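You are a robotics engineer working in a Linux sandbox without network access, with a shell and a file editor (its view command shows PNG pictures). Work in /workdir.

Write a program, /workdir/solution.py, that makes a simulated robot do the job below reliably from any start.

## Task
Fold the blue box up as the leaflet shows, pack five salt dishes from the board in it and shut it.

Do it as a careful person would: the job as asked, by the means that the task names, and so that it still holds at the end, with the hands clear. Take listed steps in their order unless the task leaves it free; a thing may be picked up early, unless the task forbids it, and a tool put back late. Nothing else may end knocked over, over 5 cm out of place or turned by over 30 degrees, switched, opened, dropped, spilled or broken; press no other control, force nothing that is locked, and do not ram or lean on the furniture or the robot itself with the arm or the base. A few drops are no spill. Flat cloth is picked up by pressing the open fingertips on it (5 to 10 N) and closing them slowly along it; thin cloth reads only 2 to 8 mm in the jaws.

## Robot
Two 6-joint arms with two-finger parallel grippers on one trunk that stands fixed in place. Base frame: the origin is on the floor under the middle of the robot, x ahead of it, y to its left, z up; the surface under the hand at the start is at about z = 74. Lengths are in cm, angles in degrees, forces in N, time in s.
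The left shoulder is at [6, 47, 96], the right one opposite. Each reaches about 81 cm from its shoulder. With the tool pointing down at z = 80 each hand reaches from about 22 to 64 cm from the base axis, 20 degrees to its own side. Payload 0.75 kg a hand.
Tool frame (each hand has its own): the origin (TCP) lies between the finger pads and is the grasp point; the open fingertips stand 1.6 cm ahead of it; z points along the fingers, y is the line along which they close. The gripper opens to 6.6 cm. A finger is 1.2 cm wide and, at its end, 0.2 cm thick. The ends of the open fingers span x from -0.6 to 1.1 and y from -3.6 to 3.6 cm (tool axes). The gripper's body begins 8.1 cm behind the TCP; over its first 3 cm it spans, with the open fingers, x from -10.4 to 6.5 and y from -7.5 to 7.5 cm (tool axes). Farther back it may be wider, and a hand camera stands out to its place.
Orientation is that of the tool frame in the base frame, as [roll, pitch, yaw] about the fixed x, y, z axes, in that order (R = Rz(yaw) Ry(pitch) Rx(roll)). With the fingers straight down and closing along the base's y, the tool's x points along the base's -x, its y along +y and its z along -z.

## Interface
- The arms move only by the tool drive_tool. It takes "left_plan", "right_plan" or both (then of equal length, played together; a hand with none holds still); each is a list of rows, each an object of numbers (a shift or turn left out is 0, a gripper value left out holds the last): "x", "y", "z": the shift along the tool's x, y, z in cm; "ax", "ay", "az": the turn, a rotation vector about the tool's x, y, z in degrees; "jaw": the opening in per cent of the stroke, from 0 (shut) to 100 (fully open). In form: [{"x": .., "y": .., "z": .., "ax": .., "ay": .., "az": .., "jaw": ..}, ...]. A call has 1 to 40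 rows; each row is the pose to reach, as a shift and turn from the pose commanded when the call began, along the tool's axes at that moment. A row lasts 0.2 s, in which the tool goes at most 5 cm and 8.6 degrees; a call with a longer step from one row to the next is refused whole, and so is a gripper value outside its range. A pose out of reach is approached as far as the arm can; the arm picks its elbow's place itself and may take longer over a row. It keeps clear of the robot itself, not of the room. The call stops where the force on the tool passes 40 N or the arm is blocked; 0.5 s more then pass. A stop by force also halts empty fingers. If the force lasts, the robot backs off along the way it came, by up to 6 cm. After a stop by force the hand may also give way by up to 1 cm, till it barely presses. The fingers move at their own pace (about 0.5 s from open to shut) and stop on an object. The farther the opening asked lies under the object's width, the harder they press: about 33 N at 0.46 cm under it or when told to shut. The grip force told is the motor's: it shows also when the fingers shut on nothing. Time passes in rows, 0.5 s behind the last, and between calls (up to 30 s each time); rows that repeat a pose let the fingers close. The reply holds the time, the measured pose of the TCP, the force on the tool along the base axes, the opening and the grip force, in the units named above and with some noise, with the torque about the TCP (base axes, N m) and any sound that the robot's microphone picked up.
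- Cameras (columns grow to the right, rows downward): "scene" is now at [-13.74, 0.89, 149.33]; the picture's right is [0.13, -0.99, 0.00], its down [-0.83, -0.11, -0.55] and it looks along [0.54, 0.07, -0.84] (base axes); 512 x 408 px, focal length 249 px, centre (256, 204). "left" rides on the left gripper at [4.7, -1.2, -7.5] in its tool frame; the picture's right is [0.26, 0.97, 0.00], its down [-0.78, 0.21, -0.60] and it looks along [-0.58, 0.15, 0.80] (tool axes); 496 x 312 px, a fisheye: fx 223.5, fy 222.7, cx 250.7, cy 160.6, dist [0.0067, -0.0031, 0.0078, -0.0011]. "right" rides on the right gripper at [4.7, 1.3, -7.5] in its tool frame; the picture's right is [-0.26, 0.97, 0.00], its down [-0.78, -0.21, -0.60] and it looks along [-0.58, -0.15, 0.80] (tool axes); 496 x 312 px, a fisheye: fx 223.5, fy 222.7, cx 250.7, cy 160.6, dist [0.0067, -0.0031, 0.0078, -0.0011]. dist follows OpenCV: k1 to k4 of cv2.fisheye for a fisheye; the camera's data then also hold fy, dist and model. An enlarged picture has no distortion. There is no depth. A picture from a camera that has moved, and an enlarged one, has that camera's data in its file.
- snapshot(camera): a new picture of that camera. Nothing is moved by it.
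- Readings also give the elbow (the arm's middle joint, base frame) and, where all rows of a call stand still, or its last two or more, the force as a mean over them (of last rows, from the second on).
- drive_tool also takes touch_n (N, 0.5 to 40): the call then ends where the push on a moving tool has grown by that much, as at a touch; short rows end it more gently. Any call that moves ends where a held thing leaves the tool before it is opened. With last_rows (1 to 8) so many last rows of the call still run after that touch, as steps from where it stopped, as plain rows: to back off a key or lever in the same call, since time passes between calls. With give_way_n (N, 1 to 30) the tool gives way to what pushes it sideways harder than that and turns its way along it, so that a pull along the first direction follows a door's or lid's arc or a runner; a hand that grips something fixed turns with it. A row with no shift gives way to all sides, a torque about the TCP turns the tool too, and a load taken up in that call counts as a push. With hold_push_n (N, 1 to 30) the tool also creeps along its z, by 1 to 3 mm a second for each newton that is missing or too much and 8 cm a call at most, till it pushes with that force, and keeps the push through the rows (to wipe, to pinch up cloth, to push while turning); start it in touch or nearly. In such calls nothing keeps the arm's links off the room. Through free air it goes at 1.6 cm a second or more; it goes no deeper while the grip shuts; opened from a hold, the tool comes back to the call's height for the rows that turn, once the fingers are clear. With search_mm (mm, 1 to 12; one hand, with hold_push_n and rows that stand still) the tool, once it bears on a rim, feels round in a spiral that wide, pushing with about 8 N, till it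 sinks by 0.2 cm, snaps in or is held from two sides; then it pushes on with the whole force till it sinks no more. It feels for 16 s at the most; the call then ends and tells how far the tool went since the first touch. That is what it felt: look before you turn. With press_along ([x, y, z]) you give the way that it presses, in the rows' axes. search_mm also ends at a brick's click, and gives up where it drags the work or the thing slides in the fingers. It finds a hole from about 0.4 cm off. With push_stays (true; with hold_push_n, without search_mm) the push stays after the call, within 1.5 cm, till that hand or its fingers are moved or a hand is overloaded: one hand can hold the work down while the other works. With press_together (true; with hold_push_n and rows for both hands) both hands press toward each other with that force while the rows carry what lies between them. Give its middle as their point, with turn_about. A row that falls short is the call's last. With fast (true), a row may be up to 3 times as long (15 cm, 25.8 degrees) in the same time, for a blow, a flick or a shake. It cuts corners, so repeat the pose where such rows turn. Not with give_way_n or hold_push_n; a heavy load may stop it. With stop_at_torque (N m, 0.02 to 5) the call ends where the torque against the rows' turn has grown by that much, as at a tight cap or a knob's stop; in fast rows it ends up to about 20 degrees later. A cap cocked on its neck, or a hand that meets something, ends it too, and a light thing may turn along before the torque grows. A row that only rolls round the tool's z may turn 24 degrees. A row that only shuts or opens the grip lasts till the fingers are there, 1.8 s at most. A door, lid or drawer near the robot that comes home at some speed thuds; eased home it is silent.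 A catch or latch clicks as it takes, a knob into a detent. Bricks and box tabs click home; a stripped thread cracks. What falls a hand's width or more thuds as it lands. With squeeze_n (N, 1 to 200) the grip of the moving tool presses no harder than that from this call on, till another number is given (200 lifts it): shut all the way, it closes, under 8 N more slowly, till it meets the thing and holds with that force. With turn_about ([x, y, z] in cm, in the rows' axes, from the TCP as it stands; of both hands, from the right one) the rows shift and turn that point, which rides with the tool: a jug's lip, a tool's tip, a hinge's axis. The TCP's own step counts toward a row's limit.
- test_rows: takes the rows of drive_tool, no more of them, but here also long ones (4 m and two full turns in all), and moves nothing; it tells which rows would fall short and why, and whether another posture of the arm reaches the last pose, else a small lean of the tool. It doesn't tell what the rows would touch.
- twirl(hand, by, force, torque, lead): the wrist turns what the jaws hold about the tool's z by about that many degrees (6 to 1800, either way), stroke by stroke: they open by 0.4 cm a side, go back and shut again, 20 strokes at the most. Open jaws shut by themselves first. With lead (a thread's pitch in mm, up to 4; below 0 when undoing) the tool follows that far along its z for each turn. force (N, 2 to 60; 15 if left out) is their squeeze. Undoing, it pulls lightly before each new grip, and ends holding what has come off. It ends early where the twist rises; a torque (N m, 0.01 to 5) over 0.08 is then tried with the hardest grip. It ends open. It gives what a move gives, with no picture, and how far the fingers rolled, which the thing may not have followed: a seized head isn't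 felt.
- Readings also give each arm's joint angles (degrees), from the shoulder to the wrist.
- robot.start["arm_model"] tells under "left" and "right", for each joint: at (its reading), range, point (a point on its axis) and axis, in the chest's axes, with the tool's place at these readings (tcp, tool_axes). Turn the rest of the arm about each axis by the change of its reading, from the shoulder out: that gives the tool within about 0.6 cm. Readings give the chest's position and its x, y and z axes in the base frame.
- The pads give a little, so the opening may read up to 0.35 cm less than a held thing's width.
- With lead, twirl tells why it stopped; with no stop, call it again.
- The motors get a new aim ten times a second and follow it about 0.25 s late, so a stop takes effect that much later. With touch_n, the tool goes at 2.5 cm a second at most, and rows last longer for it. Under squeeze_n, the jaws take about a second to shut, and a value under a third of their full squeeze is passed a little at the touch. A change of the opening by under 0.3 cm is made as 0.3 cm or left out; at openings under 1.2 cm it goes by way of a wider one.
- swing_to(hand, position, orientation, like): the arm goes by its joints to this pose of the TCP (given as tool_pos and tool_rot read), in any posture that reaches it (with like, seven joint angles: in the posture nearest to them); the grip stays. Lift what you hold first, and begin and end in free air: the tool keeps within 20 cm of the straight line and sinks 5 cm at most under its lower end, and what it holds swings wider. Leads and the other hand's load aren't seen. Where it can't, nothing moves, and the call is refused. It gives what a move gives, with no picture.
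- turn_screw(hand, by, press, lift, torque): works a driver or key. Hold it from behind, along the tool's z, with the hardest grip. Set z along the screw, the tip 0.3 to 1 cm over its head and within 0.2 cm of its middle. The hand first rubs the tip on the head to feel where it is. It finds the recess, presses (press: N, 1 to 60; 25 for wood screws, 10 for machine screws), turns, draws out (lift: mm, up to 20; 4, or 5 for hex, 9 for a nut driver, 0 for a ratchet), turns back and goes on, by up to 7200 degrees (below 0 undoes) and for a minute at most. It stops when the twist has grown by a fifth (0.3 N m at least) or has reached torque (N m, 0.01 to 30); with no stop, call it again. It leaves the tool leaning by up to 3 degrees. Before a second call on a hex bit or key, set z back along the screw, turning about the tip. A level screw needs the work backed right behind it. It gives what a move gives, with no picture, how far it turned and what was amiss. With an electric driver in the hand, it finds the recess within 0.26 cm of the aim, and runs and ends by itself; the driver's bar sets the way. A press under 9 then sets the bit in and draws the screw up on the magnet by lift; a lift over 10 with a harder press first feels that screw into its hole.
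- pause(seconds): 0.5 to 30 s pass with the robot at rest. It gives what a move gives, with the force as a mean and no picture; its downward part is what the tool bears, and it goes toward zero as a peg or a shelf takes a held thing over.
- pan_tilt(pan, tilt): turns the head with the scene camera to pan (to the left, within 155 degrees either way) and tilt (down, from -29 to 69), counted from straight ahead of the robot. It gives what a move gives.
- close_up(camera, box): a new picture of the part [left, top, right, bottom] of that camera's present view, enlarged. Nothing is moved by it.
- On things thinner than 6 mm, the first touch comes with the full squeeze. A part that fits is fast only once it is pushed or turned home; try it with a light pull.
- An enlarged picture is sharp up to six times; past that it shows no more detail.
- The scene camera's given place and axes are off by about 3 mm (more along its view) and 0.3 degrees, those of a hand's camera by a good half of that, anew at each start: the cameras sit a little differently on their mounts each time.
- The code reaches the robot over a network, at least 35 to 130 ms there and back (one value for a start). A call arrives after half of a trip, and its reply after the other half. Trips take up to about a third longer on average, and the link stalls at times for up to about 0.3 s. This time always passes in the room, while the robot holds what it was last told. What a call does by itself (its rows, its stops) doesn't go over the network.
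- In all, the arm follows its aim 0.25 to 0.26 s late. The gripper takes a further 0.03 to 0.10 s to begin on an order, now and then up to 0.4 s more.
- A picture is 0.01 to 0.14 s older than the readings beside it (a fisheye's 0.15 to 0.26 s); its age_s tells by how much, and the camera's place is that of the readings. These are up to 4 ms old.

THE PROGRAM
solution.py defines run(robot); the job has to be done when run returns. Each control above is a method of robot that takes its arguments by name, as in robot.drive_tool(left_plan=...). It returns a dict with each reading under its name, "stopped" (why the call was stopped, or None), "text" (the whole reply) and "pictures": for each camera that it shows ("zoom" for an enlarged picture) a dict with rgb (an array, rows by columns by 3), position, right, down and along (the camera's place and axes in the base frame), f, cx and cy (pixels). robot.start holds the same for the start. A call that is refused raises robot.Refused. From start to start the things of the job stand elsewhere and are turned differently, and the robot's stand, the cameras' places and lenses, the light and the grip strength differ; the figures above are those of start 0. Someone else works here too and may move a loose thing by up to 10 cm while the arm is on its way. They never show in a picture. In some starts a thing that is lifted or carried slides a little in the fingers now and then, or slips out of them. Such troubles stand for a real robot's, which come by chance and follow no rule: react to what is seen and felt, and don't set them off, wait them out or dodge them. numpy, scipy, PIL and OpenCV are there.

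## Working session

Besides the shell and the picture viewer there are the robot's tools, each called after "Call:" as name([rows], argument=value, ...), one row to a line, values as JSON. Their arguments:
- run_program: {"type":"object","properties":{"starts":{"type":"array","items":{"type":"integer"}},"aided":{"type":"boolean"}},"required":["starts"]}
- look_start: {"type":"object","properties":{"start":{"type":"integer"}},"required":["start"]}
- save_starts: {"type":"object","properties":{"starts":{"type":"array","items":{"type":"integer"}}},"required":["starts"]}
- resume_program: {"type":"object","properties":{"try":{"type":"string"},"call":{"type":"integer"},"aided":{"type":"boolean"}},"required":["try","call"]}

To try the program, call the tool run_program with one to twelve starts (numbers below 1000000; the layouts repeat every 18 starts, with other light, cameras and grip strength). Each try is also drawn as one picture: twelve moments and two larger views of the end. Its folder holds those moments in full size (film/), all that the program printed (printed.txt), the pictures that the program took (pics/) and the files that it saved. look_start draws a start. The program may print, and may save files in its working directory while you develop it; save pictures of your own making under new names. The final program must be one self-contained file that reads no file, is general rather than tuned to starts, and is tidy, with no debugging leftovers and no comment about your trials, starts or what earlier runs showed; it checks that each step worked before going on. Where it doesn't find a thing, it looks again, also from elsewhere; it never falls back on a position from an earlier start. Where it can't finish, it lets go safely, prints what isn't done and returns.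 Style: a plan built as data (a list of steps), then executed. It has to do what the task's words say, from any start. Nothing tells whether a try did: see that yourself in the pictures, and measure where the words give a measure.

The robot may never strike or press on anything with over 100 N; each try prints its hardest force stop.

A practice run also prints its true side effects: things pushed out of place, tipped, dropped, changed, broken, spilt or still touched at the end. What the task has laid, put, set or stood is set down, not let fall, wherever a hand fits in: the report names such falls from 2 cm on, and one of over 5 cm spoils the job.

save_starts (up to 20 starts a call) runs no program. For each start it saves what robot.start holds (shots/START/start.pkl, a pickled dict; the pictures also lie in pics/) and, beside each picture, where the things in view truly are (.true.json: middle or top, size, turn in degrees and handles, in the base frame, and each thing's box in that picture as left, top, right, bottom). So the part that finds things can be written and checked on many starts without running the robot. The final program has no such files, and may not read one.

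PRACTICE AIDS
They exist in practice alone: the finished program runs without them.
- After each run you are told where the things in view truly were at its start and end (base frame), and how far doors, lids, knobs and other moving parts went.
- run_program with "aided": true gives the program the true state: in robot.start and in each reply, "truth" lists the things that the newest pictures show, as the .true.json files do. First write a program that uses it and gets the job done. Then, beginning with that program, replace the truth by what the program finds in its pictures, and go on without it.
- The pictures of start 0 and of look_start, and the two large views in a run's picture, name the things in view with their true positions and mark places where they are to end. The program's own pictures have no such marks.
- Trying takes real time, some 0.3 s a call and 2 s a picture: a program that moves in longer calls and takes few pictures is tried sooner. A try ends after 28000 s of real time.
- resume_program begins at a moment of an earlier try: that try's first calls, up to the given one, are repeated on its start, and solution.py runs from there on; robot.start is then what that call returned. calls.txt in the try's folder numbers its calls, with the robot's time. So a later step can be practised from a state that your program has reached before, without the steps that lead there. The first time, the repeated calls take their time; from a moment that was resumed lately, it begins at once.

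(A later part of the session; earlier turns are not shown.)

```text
start 114: the program ran to its end; ended at 1562 s after 745 calls; force stops 1, the hardest at 40 N; side effects: none; picture: runs/126_start114/film.png
truly, at the start (base frame, cm): blue box middle [30.4, -13.4, 74.1], turned -92.0 degrees; salt dish middle [44.9, 16.2, 76.4], turned 2.0 degrees; blue box inside top [30.6, -13.4, 74.3], turned -92.0 degrees; salt dish middle [44.6, 24.2, 76.4], turned 2.0 degrees; salt dish middle [45.2, 8.2, 76.4], turned 2.0 degrees; salt dish middle [52.3, 20.5, 76.4], turned 2.0 degrees; salt dish middle [52.7, 12.5, 76.4], turned 2.0 degrees; blue box front wall middle [22.3, -13.2, 74.1], turned to -0.0 degrees (shut 90.0, open 0.0); blue box left side middle [30.8, 1.7, 74.1], turned to 0.0 degrees (shut 90.0, open 0.0); blue box wall top middle [20.0, -13.1, 74.1], turned to -0.0 degrees (shut 90.0, open 0.0); blue box left front ear middle [22.6, 1.9, 74.1], turned to 0.0 degrees (shut 90.0, open 0.0); blue box inner wall middle [17.8, -13.1, 74.1], turned to 0.0 degrees (shut 90.0, open 0.0); blue box back wall middle [38.5, -13.6, 74.1], turned to -0.0 degrees (shut 90.0, open 0.0); blue box left back ear middle [38.9, 1.4, 74.1], turned to 0.0 degrees (shut 90.0, open 0.0); blue box lid middle [46.1, -13.8, 74.1], turned to -0.0 degrees (shut 90.0, open 0.0); blue box left lid wing middle [46.8, 0.3, 74.1], turned to 0.0 degrees (shut 90.0, open 0.0)
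truly, at the end (base frame, cm): blue box middle [35.3, -14.8, 74.1], turned -179.0 degrees; blue box inside top [35.3, -15.0, 74.3], turned -179.0 degrees; orange t-shirt middle [56.4, 43.2, 77.2], its own corners (two of the hem, then the upper outer ends) [[55.9, 51.1, 74.1], [56.8, 43.9, 74.1], [46.6, 38.3, 74.1], [64.1, 48.7, 74.1]], the middle of its top edge [54.2, 34.8, 74.5], 21% lying open; blue box back wall middle [35.4, -21.1, 76.1], turned to 86.8 degrees (shut 90.0, open 0.0); blue box lid middle [35.3, -15.5, 77.9], turned to 94.5 degrees (shut 90.0, open 0.0); board middle [48.4, 17.1, 74.6], turned 3.0 degrees; blue box right lid wing middle [22.7, -15.5, 76.5], turned to 91.2 degrees (shut 90.0, open 0.0); blue box right side middle [22.2, -15.0, 76.1], turned to 91.4 degrees (shut 90.0, open 0.0); blue box left side middle [48.5, -14.6, 76.1], turned to 89.3 degrees (shut 90.0, open 0.0); blue box lid flap middle [35.3, -9.8, 76.2], turned to 84.8 degrees (shut 90.0, open 0.0); blue box wall top middle [35.2, -8.9, 78.1], turned to 85.7 degrees (shut 90.0, open 0.0); blue box inner wall middle [35.3, -9.3, 76.2], turned to 93.2 degrees (shut 90.0, open 0.0); blue box front wall middle [35.2, -8.6, 76.1], turned to 89.2 degrees (shut 90.0, open 0.0)
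truly, parts that move: blue box front wall turns from 90 (shut) to 0 (open) degrees: -0 at the start, -0.1 to 90.9 on the way, 89.2 at the end; blue box left side turns from 90 (shut) to 0 (open) degrees: 0 at the start, -0.1 to 155.7 on the way, 89.3 at the end; blue box wall top turns from 90 (shut) to 0 (open) degrees: -0 at the start, -0 to 98.9 on the way, 85.7 at the end; blue box left front ear turns from 90 (shut) to 0 (open) degrees: 0 at the start, -63.1 to 147.9 on the way, 89.5 at the end; blue box inner wall turns from 90 (shut) to 0 (open) degrees: 0 at the start, -0.1 to 109.2 on the way, 93.2 at the end; blue box back wall turns from 90 (shut) to 0 (open) degrees: -0 at the start, -0.4 to 87.2 on the way, 86.8 at the end; blue box left back ear turns from 90 (shut) to 0 (open) degrees: 0 at the start, -63.1 to 150.1 on the way, 89.2 at the end; blue box lid turns from 90 (shut) to 0 (open) degrees: -0 at the start, -0.2 to 94.5 on the way, 94.5 at the end
The box is folded, packed and shut.

start 115: the program ran to its end; ended at 1346 s after 630 calls; force stops 0; side effects: none; picture: runs/126_start115/film.png
truly, at the start (base frame, cm): blue box middle [38.5, -24.3, 74.1], turned -105.0 degrees; salt dish middle [40.5, 4.0, 76.4], turned 4.0 degrees; blue box inside top [38.6, -24.4, 74.3], turned -105.0 degrees; salt dish middle [47.3, 16.4, 76.4], turned 4.0 degrees; salt dish middle [39.4, 19.9, 76.4], turned 4.0 degrees; salt dish middle [39.9, 11.9, 76.4], turned 4.0 degrees; salt dish middle [47.8, 8.5, 76.4], turned 4.0 degrees; blue box front wall middle [30.6, -22.2, 74.1], turned to -0.0 degrees (shut 90.0, open 0.0); blue box wall top middle [28.4, -21.6, 74.1], turned to -0.0 degrees (shut 90.0, open 0.0); blue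 box inner wall middle [26.2, -21.1, 74.1], turned to 0.0 degrees (shut 90.0, open 0.0); board middle [43.7, 12.2, 74.6], turned 4.0 degrees; blue box left front ear middle [34.4, -7.6, 74.1], turned to 0.0 degrees (shut 90.0, open 0.0); blue box left side middle [42.3, -9.7, 74.1], turned to 0.0 degrees (shut 90.0, open 0.0); blue box back wall middle [46.3, -26.4, 74.1], turned to -0.0 degrees (shut 90.0, open 0.0); blue box left back ear middle [50.1, -11.8, 74.1], turned to 0.0 degrees (shut 90.0, open 0.0); blue box right front ear middle [26.6, -36.8, 74.1], turned to 0.0 degrees (shut 90.0, open 0.0)
truly, at the end (base frame, cm): blue box middle [35.2, -12.9, 74.1], turned -178.0 degrees; blue box inside top [35.2, -13.1, 74.3], turned -178.0 degrees; orange t-shirt middle [61.4, 38.2, 77.2], its own corners (two of the hem, then the upper outer ends) [[60.9, 46.1, 74.1], [61.9, 38.9, 74.1], [51.6, 33.2, 74.1], [69.1, 43.7, 74.1]], the middle of its top edge [59.2, 29.8, 74.5], 21% lying open; blue box back wall middle [35.4, -19.2, 76.1], turned to 86.9 degrees (shut 90.0, open 0.0); blue box lid middle [35.2, -13.6, 77.8], turned to 95.9 degrees (shut 90.0, open 0.0); blue box right lid wing middle [22.5, -13.9, 76.3], turned to 90.7 degrees (shut 90.0, open 0.0); blue box right side middle [22.1, -13.4, 76.1], turned to 91.9 degrees (shut 90.0, open 0.0); board middle [43.6, 12.4, 74.6], turned 6.0 degrees; blue box left side middle [48.3, -12.5, 76.1], turned to 90.6 degrees (shut 90.0, open 0.0); blue box lid flap middle [35.0, -7.9, 75.9], turned to 83.4 degrees (shut 90.0, open 0.0); blue box wall top middle [35.0, -7.1, 78.1], turned to 89.4 degrees (shut 90.0, open 0.0); blue box inner wall middle [35.0, -7.5, 76.2], turned to 89.5 degrees (shut 90.0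, open 0.0); blue box front wall middle [35.0, -6.7, 76.1], turned to 89.2 degrees (shut 90.0, open 0.0)
truly, parts that move: blue box front wall turns from 90 (shut) to 0 (open) degrees: -0 at the start, -0.1 to 90.8 on the way, 89.2 at the end; blue box wall top turns from 90 (shut) to 0 (open) degrees: -0 at the start, -0 to 98.9 on the way, 89.4 at the end; blue box inner wall turns from 90 (shut) to 0 (open) degrees: 0 at the start, -0.2 to 109.4 on the way, 89.5 at the end; blue box left front ear turns from 90 (shut) to 0 (open) degrees: 0 at the start, -77.6 to 145.3 on the way, 89.5 at the end; blue box left side turns from 90 (shut) to 0 (open) degrees: 0 at the start, 0 to 160.2 on the way, 90.6 at the end; blue box back wall turns from 90 (shut) to 0 (open) degrees: -0 at the start, -1.1 to 90.6 on the way, 86.9 at the end; blue box left back ear turns from 90 (shut) to 0 (open) degrees: 0 at the start, -77.6 to 147.1 on the way, 89.3 at the end; blue box right front ear turns from 90 (shut) to 0 (open) degrees: 0 at the start, -78.9 to 150.2 on the way, 89.5 at the end
The box is folded, packed and shut.

start 116: the program ran to its end; ended at 1349 s after 630 calls; force stops 2, the hardest at 40 N; side effects: none; picture: runs/126_start116/film.png
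truly, at the start (base frame, cm): blue box middle [35.4, -13.8, 74.1], turned -86.0 degrees; salt dish middle [46.3, 22.6, 76.4], turned -100.0 degrees; blue box inside top [35.6, -13.7, 74.3], turned -86.0 degrees; salt dish middle [33.2, 17.3, 76.4], turned -100.0 degrees; salt dish middle [38.5, 24.1, 76.4], turned -100.0 degrees; salt dish middle [41.0, 15.9, 76.4], turned -100.0 degrees; salt dish middle [30.6, 25.5, 76.4], turned -100.0 degrees; board middle [37.8, 20.3, 74.6], turned -100.0 degrees; orange t-shirt middle [56.4, 48.2, 77.2], its own corners (two of the hem, then the upper outer ends) [[55.9, 56.1, 74.1], [56.8, 48.9, 74.1], [46.6, 43.3, 74.1], [64.1, 53.7, 74.1]], the middle of its top edge [54.2, 39.8, 74.5], 21% lying open; blue box left front ear middle [26.0, 0.6, 74.1], turned to 0.0 degrees (shut 90.0, open 0.0); blue box left side middle [34.2, 1.3, 74.1], turned to 0.0 degrees (shut 90.0, open 0.0); blue box front wall middle [27.3, -14.4, 74.1], turned to -0.0 degrees (shut 90.0, open 0.0); blue box wall top middle [25.0, -14.6, 74.1], turned to -0.0 degrees (shut 90.0, open 0.0); blue box inner wall middle [22.8, -14.7, 74.1], turned to 0.0 degrees (shut 90.0, open 0.0); blue box left back ear middle [42.3, 1.9, 74.1], turned to 0.0 degrees (shut 90.0, open 0.0); blue box back wall middle [43.5, -13.1, 74.1], turned to -0.0 degrees (shut 90.0, open 0.0)
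truly, at the end (base frame, cm): blue box inside top [36.7, -14.2, 74.3], turned -176.0 degrees; orange t-shirt middle [56.4, 48.2, 77.2], its own corners (two of the hem, then the upper outer ends) [[55.9, 56.1, 74.1], [56.8, 48.9, 74.1], [46.6, 43.3, 74.1], [64.1, 53.7, 74.1]], the middle of its top edge [54.2, 39.8, 74.5], 21% lying open; board middle [37.8, 20.3, 74.6], turned -100.0 degrees; blue box back wall middle [37.1, -20.3, 76.1], turned to 87.0 degrees (shut 90.0, open 0.0); blue box lid middle [36.7, -14.7, 77.7], turned to 96.3 degrees (shut 90.0, open 0.0); blue box right lid wing middle [24.0, -15.4, 76.3], turned to 89.8 degrees (shut 90.0, open 0.0); blue box right side middle [23.6, -14.9, 76.1], turned to 91.7 degrees (shut 90.0, open 0.0); blue box left side middle [49.8, -13.1, 76.1], turned to 90.5 degrees (shut 90.0, open 0.0); blue box wall top middle [36.3, -8.2, 78.1], turned to 86.9 degrees (shut 90.0, open 0.0); blue box lid flap middle [36.3, -9.0, 75.9], turned to 83.0 degrees (shut 90.0, open 0.0); blue box inner wall middle [36.3, -8.6, 76.2], turned to 92.0 degrees (shut 90.0, open 0.0); blue box front wall middle [36.2, -7.8, 76.1], turned to 89.2 degrees (shut 90.0, open 0.0)
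truly, parts that move: blue box left front ear turns from 90 (shut) to 0 (open) degrees: 0 at the start, -68.3 to 146.9 on the way, 89.5 at the end; blue box left side turns from 90 (shut) to 0 (open) degrees: 0 at the start, 0 to 157.3 on the way, 90.5 at the end; blue box front wall turns from 90 (shut) to 0 (open) degrees: -0 at the start, -0.2 to 90.8 on the way, 89.2 at the end; blue box wall top turns from 90 (shut) to 0 (open) degrees: -0 at the start, -0 to 98.9 on the way, 86.9 at the end; blue box inner wall turns from 90 (shut) to 0 (open) degrees: 0 at the start, -0.1 to 107.4 on the way, 92 at the end; blue box left back ear turns from 90 (shut) to 0 (open) degrees: 0 at the start, -68.3 to 144.9 on the way, 89.3 at the end; blue box back wall turns from 90 (shut) to 0 (open) degrees: -0 at the start, -0.2 to 87 on the way, 87 at the end; blue box right side turns from 90 (shut) to 0 (open) degrees: 0 at the start, 0 to 160.6 on the way, 91.7 at the end
The box is folded, packed and shut.

start 117: the program ran to its end; ended at 1416 s after 679 calls; force stops 2, the hardest at 40 N; side effects: none; picture: runs/126_start117/film.png
truly, at the start (base frame, cm): blue box middle [32.1, -18.4, 74.1], turned -115.0 degrees; salt dish middle [40.8, 12.1, 76.4], turned -92.0 degrees; blue box inside top [32.3, -18.5, 74.3], turned -115.0 degrees; salt dish middle [48.8, 11.8, 76.4], turned -92.0 degrees; salt dish middle [52.6, 4.1, 76.4], turned -92.0 degrees; salt dish middle [44.6, 4.3, 76.4], turned -92.0 degrees; salt dish middle [56.8, 11.5, 76.4], turned -92.0 degrees; blue box back wall middle [39.4, -21.9, 74.1], turned to -0.0 degrees (shut 90.0, open 0.0); blue box lid middle [46.3, -25.2, 74.1], turned to -0.0 degrees (shut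 90.0, open 0.0); blue box front wall middle [24.8, -14.9, 74.1], turned to -0.0 degrees (shut 90.0, open 0.0); board middle [48.7, 8.0, 74.6], turned -92.0 degrees; blue box left back ear middle [45.9, -8.3, 74.1], turned to 0.0 degrees (shut 90.0, open 0.0); blue box left side middle [38.6, -4.8, 74.1], turned to 0.0 degrees (shut 90.0, open 0.0); blue box wall top middle [22.7, -13.9, 74.1], turned to -0.0 degrees (shut 90.0, open 0.0); blue box right back ear middle [32.9, -35.5, 74.1], turned to 0.0 degrees (shut 90.0, open 0.0); blue box right side middle [25.6, -32.1, 74.1], turned to 0.0 degrees (shut 90.0, open 0.0)
truly, at the end (base frame, cm): blue box inside top [35.6, -15.1, 74.3], turned -177.0 degrees; orange t-shirt middle [56.4, 38.2, 77.2], its own corners (two of the hem, then the upper outer ends) [[55.9, 46.1, 74.1], [56.9, 38.9, 74.1], [46.6, 33.2, 74.1], [64.1, 43.7, 74.1]], the middle of its top edge [54.2, 29.8, 74.5], 21% lying open; blue box back wall middle [35.9, -21.2, 76.1], turned to 87.0 degrees (shut 90.0, open 0.0); blue box lid middle [35.6, -15.6, 77.7], turned to 96.3 degrees (shut 90.0, open 0.0); blue box right lid wing middle [22.9, -16.1, 76.3], turned to 90.3 degrees (shut 90.0, open 0.0); blue box right side middle [22.5, -15.6, 76.1], turned to 91.8 degrees (shut 90.0, open 0.0); blue box left lid wing middle [48.3, -14.8, 76.3], turned to 89.9 degrees (shut 90.0, open 0.0); blue box left side middle [48.7, -14.2, 76.1], turned to 90.8 degrees (shut 90.0, open 0.0); blue box wall top middle [35.2, -9.1, 78.1], turned to 88.7 degrees (shut 90.0, open 0.0); blue box lid flap middle [35.3, -9.9, 75.9], turned to 83.0 degrees (shut 90.0, open 0.0); blue box inner wall middle [35.3, -9.5, 76.2], turned to 90.2 degrees (shut 90.0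, open 0.0); blue box front wall middle [35.2, -8.8, 76.1], turned to 89.2 degrees (shut 90.0, open 0.0); blue box right front ear middle [24.6, -9.7, 76.0], turned to 89.5 degrees (shut 90.0, open 0.0); box leaflet middle [73.4, -24.5, 87.3], turned -79.0 degrees
truly, parts that move: blue box back wall turns from 90 (shut) to 0 (open) degrees: -0 at the start, -0.9 to 90.6 on the way, 87 at the end; blue box lid turns from 90 (shut) to 0 (open) degrees: -0 at the start, -0.1 to 96.3 on the way, 96.3 at the end; blue box front wall turns from 90 (shut) to 0 (open) degrees: -0 at the start, -0.3 to 90.9 on the way, 89.2 at the end; blue box left back ear turns from 90 (shut) to 0 (open) degrees: 0 at the start, -78.4 to 144.2 on the way, 89.3 at the end; blue box left side turns from 90 (shut) to 0 (open) degrees: 0 at the start, 0 to 160.4 on the way, 90.8 at the end; blue box wall top turns from 90 (shut) to 0 (open) degrees: -0 at the start, -0 to 98.9 on the way, 88.7 at the end; blue box right back ear turns from 90 (shut) to 0 (open) degrees: 0 at the start, -78.5 to 152.3 on the way, 89.4 at the end; blue box right side turns from 90 (shut) to 0 (open) degrees: 0 at the start, 0 to 160.5 on the way, 91.8 at the end
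The box is folded, packed and shut.

start 118: the program ran to its end; ended at 1354 s after 620 calls; force stops 2, the hardest at 40 N; side effects: none; picture: runs/126_start118/film.png
truly, at the start (base frame, cm): blue box middle [33.1, -27.0, 74.1], turned -110.0 degrees; salt dish middle [38.9, 6.9, 76.4], turned -3.0 degrees; blue box inside top [33.2, -27.1, 74.3], turned -110.0 degrees; salt dish middle [38.5, -1.1, 76.4], turned -3.0 degrees; salt dish middle [46.7, 10.5, 76.4], turned -3.0 degrees; salt dish middle [39.3, 14.9, 76.4], turned -3.0 degrees; salt dish middle [46.3, 2.5, 76.4], turned -3.0 degrees; board middle [42.7, 6.7, 74.6], turned -3.0 degrees; blue box back wall middle [40.7, -29.7, 74.1], turned to -0.0 degrees (shut 90.0, open 0.0); blue box front wall middle [25.4, -24.2, 74.1], turned to -0.0 degrees (shut 90.0, open 0.0); blue box left side middle [38.2, -12.8, 74.1], turned to 0.0 degrees (shut 90.0, open 0.0); blue box wall top middle [23.3, -23.5, 74.1], turned to -0.0 degrees (shut 90.0, open 0.0); blue box left back ear middle [45.7, -15.5, 74.1], turned to 0.0 degrees (shut 90.0, open 0.0); blue box left front ear middle [30.4, -10.0, 74.1], turned to 0.0 degrees (shut 90.0, open 0.0); blue box inner wall middle [21.2, -22.7, 74.1], turned to 0.0 degrees (shut 90.0, open 0.0); blue box lid middle [47.9, -32.3, 74.1], turned to -0.0 degrees (shut 90.0, open 0.0)
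truly, at the end (base frame, cm): blue box inside top [35.8, -14.1, 74.3], turned -178.0 degrees; orange t-shirt middle [56.4, 33.2, 77.2], its own corners (two of the hem, then the upper outer ends) [[55.9, 41.1, 74.1], [56.8, 33.9, 74.1], [46.7, 28.3, 74.1], [64.1, 38.7, 74.1]], the middle of its top edge [54.2, 24.8, 74.5], 21% lying open; blue box back wall middle [35.9, -20.2, 76.1], turned to 87.0 degrees (shut 90.0, open 0.0); blue box lid middle [35.8, -14.7, 77.8], turned to 95.9 degrees (shut 90.0, open 0.0); blue box right lid wing middle [23.1, -14.9, 76.3], turned to 90.7 degrees (shut 90.0, open 0.0); blue box left lid wing middle [48.5, -14.1, 76.3], turned to 89.7 degrees (shut 90.0, open 0.0); blue box right side middle [22.7, -14.4, 76.1], turned to 91.8 degrees (shut 90.0, open 0.0); blue box left side middle [48.8, -13.6, 76.1], turned to 91.2 degrees (shut 90.0, open 0.0); blue box wall top middle [35.6, -8.1, 78.1], turned to 88.2 degrees (shut 90.0, open 0.0); blue box lid flap middle [35.6, -9.0, 75.9], turned to 83.4 degrees (shut 90.0, open 0.0); blue box inner wall middle [35.6, -8.5, 76.2], turned to 90.7 degrees (shut 90.0, open 0.0); blue box front wall middle [35.6, -7.8, 76.1], turned to 89.2 degrees (shut 90.0, open 0.0); blue box right front ear middle [24.9, -8.4, 76.0], turned to 89.5 degrees (shut 90.0, open 0.0)
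truly, parts that move: blue box back wall turns from 90 (shut) to 0 (open) degrees: -0 at the start, -0.7 to 90.6 on the way, 87 at the end; blue box front wall turns from 90 (shut) to 0 (open) degrees: -0 at the start, -0.1 to 90.9 on the way, 89.2 at the end; blue box left side turns from 90 (shut) to 0 (open) degrees: 0 at the start, 0 to 159.4 on the way, 91.2 at the end; blue box wall top turns from 90 (shut) to 0 (open) degrees: -0 at the start, -0 to 98.9 on the way, 88.2 at the end; blue box left back ear turns from 90 (shut) to 0 (open) degrees: 0 at the start, -75 to 146.4 on the way, 89.3 at the end; blue box left front ear turns from 90 (shut) to 0 (open) degrees: 0 at the start, -75 to 143.8 on the way, 89.5 at the end; blue box inner wall turns from 90 (shut) to 0 (open) degrees: 0 at the start, -0.1 to 109.8 on the way, 90.7 at the end; blue box lid turns from 90 (shut) to 0 (open) degrees: -0 at the start, -0.1 to 95.9 on the way, 95.9 at the end
The box is folded, packed and shut.

start 119: the program ran to its end; ended at 1269 s after 588 calls; force stops 1, the hardest at 40 N; side effects: none; picture: runs/126_start119/film.png
truly, at the start (base frame, cm): blue box middle [37.2, -20.8, 74.1], turned -98.0 degrees; salt dish middle [33.6, 16.7, 76.4], turned -94.0 degrees; blue box inside top [37.3, -20.8, 74.3], turned -98.0 degrees; salt dish middle [37.1, 8.8, 76.4], turned -94.0 degrees; salt dish middle [41.6, 16.2, 76.4], turned -94.0 degrees; salt dish middle [49.6, 15.7, 76.4], turned -94.0 degrees; salt dish middle [45.1, 8.3, 76.4], turned -94.0 degrees; board middle [41.3, 12.4, 74.6], turned -94.0 degrees; blue box front wall middle [29.1, -19.7, 74.1], turned to -0.0 degrees (shut 90.0, open 0.0); blue box wall top middle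 [26.8, -19.4, 74.1], turned to -0.0 degrees (shut 90.0, open 0.0); blue box inner wall middle [24.6, -19.1, 74.1], turned to 0.0 degrees (shut 90.0, open 0.0); blue box left front ear middle [31.0, -4.7, 74.1], turned to 0.0 degrees (shut 90.0, open 0.0); blue box left side middle [39.2, -5.8, 74.1], turned to 0.0 degrees (shut 90.0, open 0.0); blue box back wall middle [45.2, -21.9, 74.1], turned to -0.0 degrees (shut 90.0, open 0.0); blue box left back ear middle [47.2, -6.9, 74.1], turned to 0.0 degrees (shut 90.0, open 0.0); blue box right front ear middle [27.0, -34.6, 74.1], turned to 0.0 degrees (shut 90.0, open 0.0)
truly, at the end (base frame, cm): blue box inside top [35.6, -13.1, 74.3], turned -178.0 degrees; orange t-shirt middle [56.4, 43.2, 77.2], its own corners (two of the hem, then the upper outer ends) [[55.9, 51.1, 74.1], [56.9, 43.9, 74.1], [46.6, 38.2, 74.1], [64.1, 48.7, 74.1]], the middle of its top edge [54.2, 34.8, 74.5], 21% lying open; blue box back wall middle [35.8, -19.2, 76.1], turned to 87.0 degrees (shut 90.0, open 0.0); blue box lid middle [35.6, -13.7, 77.7], turned to 96.1 degrees (shut 90.0, open 0.0); board middle [41.3, 12.4, 74.6], turned -94.0 degrees; blue box right lid wing middle [22.9, -14.0, 76.3], turned to 92.1 degrees (shut 90.0, open 0.0); blue box right side middle [22.5, -13.5, 76.1], turned to 91.8 degrees (shut 90.0, open 0.0); blue box left side middle [48.7, -12.5, 76.1], turned to 90.1 degrees (shut 90.0, open 0.0); blue box lid flap middle [35.4, -8.0, 75.9], turned to 83.2 degrees (shut 90.0, open 0.0); blue box wall top middle [35.3, -7.1, 78.0], turned to 91.7 degrees (shut 90.0, open 0.0); blue box inner wall middle [35.4, -7.5, 76.1], turned to 87.2 degrees (shut 90.0, open 0.0); blue box front wall middle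 [35.3, -6.8, 76.1], turned to 89.2 degrees (shut 90.0, open 0.0)
truly, parts that move: blue box front wall turns from 90 (shut) to 0 (open) degrees: -0 at the start, -0.1 to 90.9 on the way, 89.2 at the end; blue box wall top turns from 90 (shut) to 0 (open) degrees: -0 at the start, -0 to 98.9 on the way, 91.7 at the end; blue box inner wall turns from 90 (shut) to 0 (open) degrees: 0 at the start, -0.2 to 109.6 on the way, 87.2 at the end; blue box left front ear turns from 90 (shut) to 0 (open) degrees: 0 at the start, -70.4 to 147.8 on the way, 89.5 at the end; blue box left side turns from 90 (shut) to 0 (open) degrees: 0 at the start, -0.1 to 157.9 on the way, 90.1 at the end; blue box back wall turns from 90 (shut) to 0 (open) degrees: -0 at the start, -0.5 to 90.6 on the way, 87 at the end; blue box left back ear turns from 90 (shut) to 0 (open) degrees: 0 at the start, -70.4 to 147 on the way, 89.3 at the end; blue box right front ear turns from 90 (shut) to 0 (open) degrees: 0 at the start, -78.1 to 150.3 on the way, 89.5 at the end
The box is folded, packed and shut.

start 120: the program ran to its end; ended at 1411 s after 703 calls; force stops 7, the hardest at 40 N; side effects: none; picture: runs/126_start120/film.png
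truly, at the start (base frame, cm): blue box middle [34.4, -23.1, 74.1], turned -119.0 degrees; salt dish middle [41.2, 11.1, 76.4], turned -89.0 degrees; blue box inside top [34.6, -23.2, 74.3], turned -119.0 degrees; salt dish middle [49.2, 11.2, 76.4], turned -89.0 degrees; salt dish middle [37.3, 3.4, 76.4], turned -89.0 degrees; salt dish middle [45.3, 3.5, 76.4], turned -89.0 degrees; salt dish middle [33.2, 11.0, 76.4], turned -89.0 degrees; blue box back wall middle [41.5, -27.1, 74.1], turned to -0.0 degrees (shut 90.0, open 0.0); blue box front wall middle [27.3, -19.1, 74.1], turned to -0.0 degrees (shut 90.0, open 0.0); blue box wall top middle [25.3, -18.0, 74.1], turned to -0.0 degrees (shut 90.0, open 0.0); blue box inner wall middle [23.4, -16.9, 74.1], turned to 0.0 degrees (shut 90.0, open 0.0); blue box left side middle [41.8, -9.9, 74.1], turned to 0.0 degrees (shut 90.0, open 0.0); blue box left back ear middle [48.8, -13.9, 74.1], turned to 0.0 degrees (shut 90.0, open 0.0); blue box lid middle [48.1, -30.8, 74.1], turned to -0.0 degrees (shut 90.0, open 0.0); blue box left front ear middle [34.7, -5.9, 74.1], turned to 0.0 degrees (shut 90.0, open 0.0); blue box right side middle [27.0, -36.2, 74.1], turned to 0.0 degrees (shut 90.0, open 0.0)
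truly, at the end (base frame, cm): blue box inside top [34.5, -12.7, 74.3], turned -177.0 degrees; orange t-shirt middle [56.4, 38.2, 77.2], its own corners (two of the hem, then the upper outer ends) [[55.9, 46.1, 74.1], [56.8, 38.9, 74.1], [46.6, 33.3, 74.1], [64.1, 43.7, 74.1]], the middle of its top edge [54.2, 29.8, 74.5], 21% lying open; blue box back wall middle [34.9, -18.8, 76.1], turned to 87.0 degrees (shut 90.0, open 0.0); blue box lid middle [34.6, -13.2, 77.7], turned to 96.1 degrees (shut 90.0, open 0.0); blue box right lid wing middle [21.9, -13.7, 76.3], turned to 91.8 degrees (shut 90.0, open 0.0); blue box left lid wing middle [47.3, -12.4, 76.3], turned to 88.9 degrees (shut 90.0, open 0.0); blue box right side middle [21.4, -13.2, 76.1], turned to 91.2 degrees (shut 90.0, open 0.0); blue box left side middle [47.6, -11.9, 76.1], turned to 92.0 degrees (shut 90.0, open 0.0); blue box lid flap middle [34.3, -7.5, 75.9], turned to 83.2 degrees (shut 90.0, open 0.0); blue box wall top middle [34.2, -6.7, 78.1], turned to 89.6 degrees (shut 90.0, open 0.0); blue box inner wall middle [34.2, -7.1, 76.2], turned to 89.4 degrees (shut 90.0, open 0.0); blue box front wall middle [34.2, -6.4, 76.1], turned to 89.2 degrees (shut 90.0, open 0.0); board middle [41.3, 7.3, 74.6], turned -91.0 degrees
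truly, parts that move: blue box back wall turns from 90 (shut) to 0 (open) degrees: -0 at the start, -1.7 to 87 on the way, 87 at the end; blue box front wall turns from 90 (shut) to 0 (open) degrees: -0 at the start, -0.1 to 90.9 on the way, 89.2 at the end; blue box wall top turns from 90 (shut) to 0 (open) degrees: -0 at the start, -0 to 98.5 on the way, 89.6 at the end; blue box inner wall turns from 90 (shut) to 0 (open) degrees: 0 at the start, 0 to 110.3 on the way, 89.4 at the end; blue box left side turns from 90 (shut) to 0 (open) degrees: 0 at the start, 0 to 158.6 on the way, 92 at the end; blue box left back ear turns from 90 (shut) to 0 (open) degrees: 0 at the start, -72.6 to 144 on the way, 89.4 at the end; blue box lid turns from 90 (shut) to 0 (open) degrees: -0 at the start, -0.3 to 100.4 on the way, 96.1 at the end; blue box left front ear turns from 90 (shut) to 0 (open) degrees: 0 at the start, -72.6 to 148.4 on the way, 89.5 at the end
The box is folded, packed and shut.

start 121: the program ran to its end; ended at 1287 s after 597 calls; force stops 0; side effects: none; picture: runs/126_start121/film.png
truly, at the start (base frame, cm): blue box middle [32.9, -14.4, 74.1], turned -62.0 degrees; salt dish middle [43.1, 25.3, 76.4], turned -86.0 degrees; blue box inside top [33.1, -14.3, 74.3], turned -62.0 degrees; salt dish middle [51.1, 25.9, 76.4], turned -86.0 degrees; salt dish middle [39.7, 17.5, 76.4], turned -86.0 degrees; salt dish middle [47.6, 18.0, 76.4], turned -86.0 degrees; salt dish middle [35.2, 24.8, 76.4], turned -86.0 degrees; blue box left back ear middle [32.9, 2.7, 74.1], turned to 0.0 degrees (shut 90.0, open 0.0); blue box left side middle [25.8, -1.1, 74.1], turned to 0.0 degrees (shut 90.0, open 0.0); blue box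 back wall middle [40.1, -10.6, 74.1], turned to -0.0 degrees (shut 90.0, open 0.0); blue box left lid wing middle [40.4, 5.6, 74.1], turned to 0.0 degrees (shut 90.0, open 0.0); blue box lid middle [46.8, -7.0, 74.1], turned to -0.0 degrees (shut 90.0, open 0.0); board middle [43.4, 21.6, 74.6], turned -86.0 degrees; blue box left front ear middle [18.5, -5.0, 74.1], turned to 0.0 degrees (shut 90.0, open 0.0); blue box front wall middle [25.7, -18.2, 74.1], turned to -0.0 degrees (shut 90.0, open 0.0); blue box lid flap middle [53.1, -3.7, 74.1], turned to -0.0 degrees (shut 90.0, open 0.0)
truly, at the end (base frame, cm): blue box inside top [35.2, -13.7, 74.3], turned -180.0 degrees; orange t-shirt middle [56.4, 48.2, 77.2], its own corners (two of the hem, then the upper outer ends) [[55.9, 56.1, 74.1], [56.9, 48.9, 74.1], [46.6, 43.2, 74.1], [64.1, 53.7, 74.1]], the middle of its top edge [54.2, 39.8, 74.5], 21% lying open; board middle [43.4, 21.6, 74.6], turned -86.0 degrees; blue box back wall middle [35.2, -19.8, 76.1], turned to 86.9 degrees (shut 90.0, open 0.0); blue box lid middle [35.2, -14.2, 77.8], turned to 95.1 degrees (shut 90.0, open 0.0); blue box right lid wing middle [22.5, -14.1, 76.4], turned to 91.1 degrees (shut 90.0, open 0.0); blue box right side middle [22.1, -13.6, 76.1], turned to 91.8 degrees (shut 90.0, open 0.0); blue box left side middle [48.3, -13.4, 76.1], turned to 90.7 degrees (shut 90.0, open 0.0); blue box lid flap middle [35.2, -8.5, 76.1], turned to 84.2 degrees (shut 90.0, open 0.0); blue box wall top middle [35.2, -7.7, 78.1], turned to 89.4 degrees (shut 90.0, open 0.0); blue box inner wall middle [35.2, -8.0, 76.2], turned to 89.6 degrees (shut 90.0, open 0.0); blue box front wall middle [35.2, -7.3, 76.1], turned to 89.2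 degrees (shut 90.0, open 0.0)
truly, parts that move: blue box left back ear turns from 90 (shut) to 0 (open) degrees: 0 at the start, -76.9 to 147.5 on the way, 89.3 at the end; blue box left side turns from 90 (shut) to 0 (open) degrees: 0 at the start, -0.1 to 160 on the way, 90.7 at the end; blue box back wall turns from 90 (shut) to 0 (open) degrees: -0 at the start, -0.7 to 90.6 on the way, 86.9 at the end; blue box left lid wing turns from 90 (shut) to 0 (open) degrees: 0 at the start, 0 to 151.1 on the way, 88.8 at the end; blue box lid turns from 90 (shut) to 0 (open) degrees: -0 at the start, -0.1 to 95.4 on the way, 95.1 at the end; blue box left front ear turns from 90 (shut) to 0 (open) degrees: 0 at the start, -76.9 to 146.7 on the way, 86.6 at the end; blue box front wall turns from 90 (shut) to 0 (open) degrees: -0 at the start, -0.1 to 90.8 on the way, 89.2 at the end; blue box lid flap turns from 90 (shut) to 0 (open) degrees: -0 at the start, -11.9 to 117.3 on the way, 84.2 at the end
The box is folded, packed and shut.

start 122: the program ran to its end; ended at 1337 s after 615 calls; force stops 5, the hardest at 40 N; side effects: none; picture: runs/126_start122/film.png
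truly, at the start (base frame, cm): blue box middle [39.1, -23.1, 74.1], turned -97.0 degrees; salt dish middle [57.2, 10.1, 76.4], turned -97.0 degrees; blue box inside top [39.2, -23.1, 74.3], turned -97.0 degrees; salt dish middle [52.3, 3.0, 76.4], turned -97.0 degrees; salt dish middle [41.3, 12.0, 76.4], turned -97.0 degrees; salt dish middle [49.2, 11.0, 76.4], turned -97.0 degrees; salt dish middle [44.4, 4.0, 76.4], turned -97.0 degrees; board middle [48.8, 7.3, 74.6], turned -97.0 degrees; blue box front wall middle [31.0, -22.1, 74.1], turned to -0.0 degrees (shut 90.0, open 0.0); blue box wall top middle [28.7, -21.8, 74.1], turned to -0.0 degrees (shut 90.0, open 0.0); blue box inner wall middle [26.5, -21.5, 74.1], turned to 0.0 degrees (shut 90.0, open 0.0); blue box left front ear middle [32.8, -7.1, 74.1], turned to 0.0 degrees (shut 90.0, open 0.0); blue box left side middle [41.0, -8.1, 74.1], turned to 0.0 degrees (shut 90.0, open 0.0); blue box back wall middle [47.1, -24.1, 74.1], turned to -0.0 degrees (shut 90.0, open 0.0); blue box left back ear middle [49.0, -9.2, 74.1], turned to 0.0 degrees (shut 90.0, open 0.0); blue box right front ear middle [29.0, -37.0, 74.1], turned to 0.0 degrees (shut 90.0, open 0.0)
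truly, at the end (base frame, cm): blue box middle [35.4, -12.8, 74.1], turned -179.0 degrees; blue box inside top [35.4, -13.0, 74.3], turned -179.0 degrees; orange t-shirt middle [61.4, 38.2, 77.2], its own corners (two of the hem, then the upper outer ends) [[60.9, 46.1, 74.1], [61.9, 38.9, 74.1], [51.6, 33.2, 74.1], [69.1, 43.7, 74.1]], the middle of its top edge [59.2, 29.8, 74.5], 21% lying open; blue box back wall middle [35.6, -19.1, 76.1], turned to 86.8 degrees (shut 90.0, open 0.0); blue box lid middle [35.4, -13.5, 78.0], turned to 93.4 degrees (shut 90.0, open 0.0); blue box right lid wing middle [22.8, -13.5, 76.6], turned to 93.2 degrees (shut 90.0, open 0.0); blue box left side middle [48.6, -12.5, 76.1], turned to 90.1 degrees (shut 90.0, open 0.0); blue box right side middle [22.3, -13.1, 76.1], turned to 91.8 degrees (shut 90.0, open 0.0); blue box lid flap middle [35.3, -7.8, 76.5], turned to 85.9 degrees (shut 90.0, open 0.0); blue box wall top middle [35.3, -6.9, 78.1], turned to 86.7 degrees (shut 90.0, open 0.0); blue box inner wall middle [35.3, -7.3, 76.2], turned to 92.2 degrees (shut 90.0, open 0.0); blue box front wall middle [35.3, -6.6, 76.1], turned to 89.2 degrees (shut 90.0, open 0.0)
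truly, parts that move: blue box front wall turns from 90 (shut) to 0 (open) degrees: -0 at the start, -0.1 to 90.8 on the way, 89.2 at the end; blue box wall top turns from 90 (shut) to 0 (open) degrees: -0 at the start, -0 to 98.8 on the way, 86.7 at the end; blue box inner wall turns from 90 (shut) to 0 (open) degrees: 0 at the start, -0.2 to 102.9 on the way, 92.2 at the end; blue box left front ear turns from 90 (shut) to 0 (open) degrees: 0 at the start, -50.4 to 149.4 on the way, 89.5 at the end; blue box left side turns from 90 (shut) to 0 (open) degrees: 0 at the start, 0 to 151.9 on the way, 90.1 at the end; blue box back wall turns from 90 (shut) to 0 (open) degrees: -0 at the start, -0.5 to 90.6 on the way, 86.8 at the end; blue box left back ear turns from 90 (shut) to 0 (open) degrees: 0 at the start, -50.3 to 148.1 on the way, 89.3 at the end; blue box right front ear turns from 90 (shut) to 0 (open) degrees: 0 at the start, -78.9 to 149.3 on the way, 89.5 at the end
The box is folded, packed and shut.
```

```bash
cd /workdir && cmp solution.py old/solution_126.py && echo same && ls runs/126_start111 && cat runs/126_start111/printed.txt && wc -l solution.py
```

```text
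same
calls.txt
film
film.png
pics
printed.txt
solution.py
Could not roll the inner wall into its slots: the tabs do not click into their slots.
Not done: roll the inner wall into its slots; start the back wall's crease; raise the back wall; fold the lid's right wing; fold the lid's left wing; fold the lid's flap; pack dish 1; pack dish 2; pack dish 3; pack dish 4; pack dish 5; shut the lid
2240 solution.py
```

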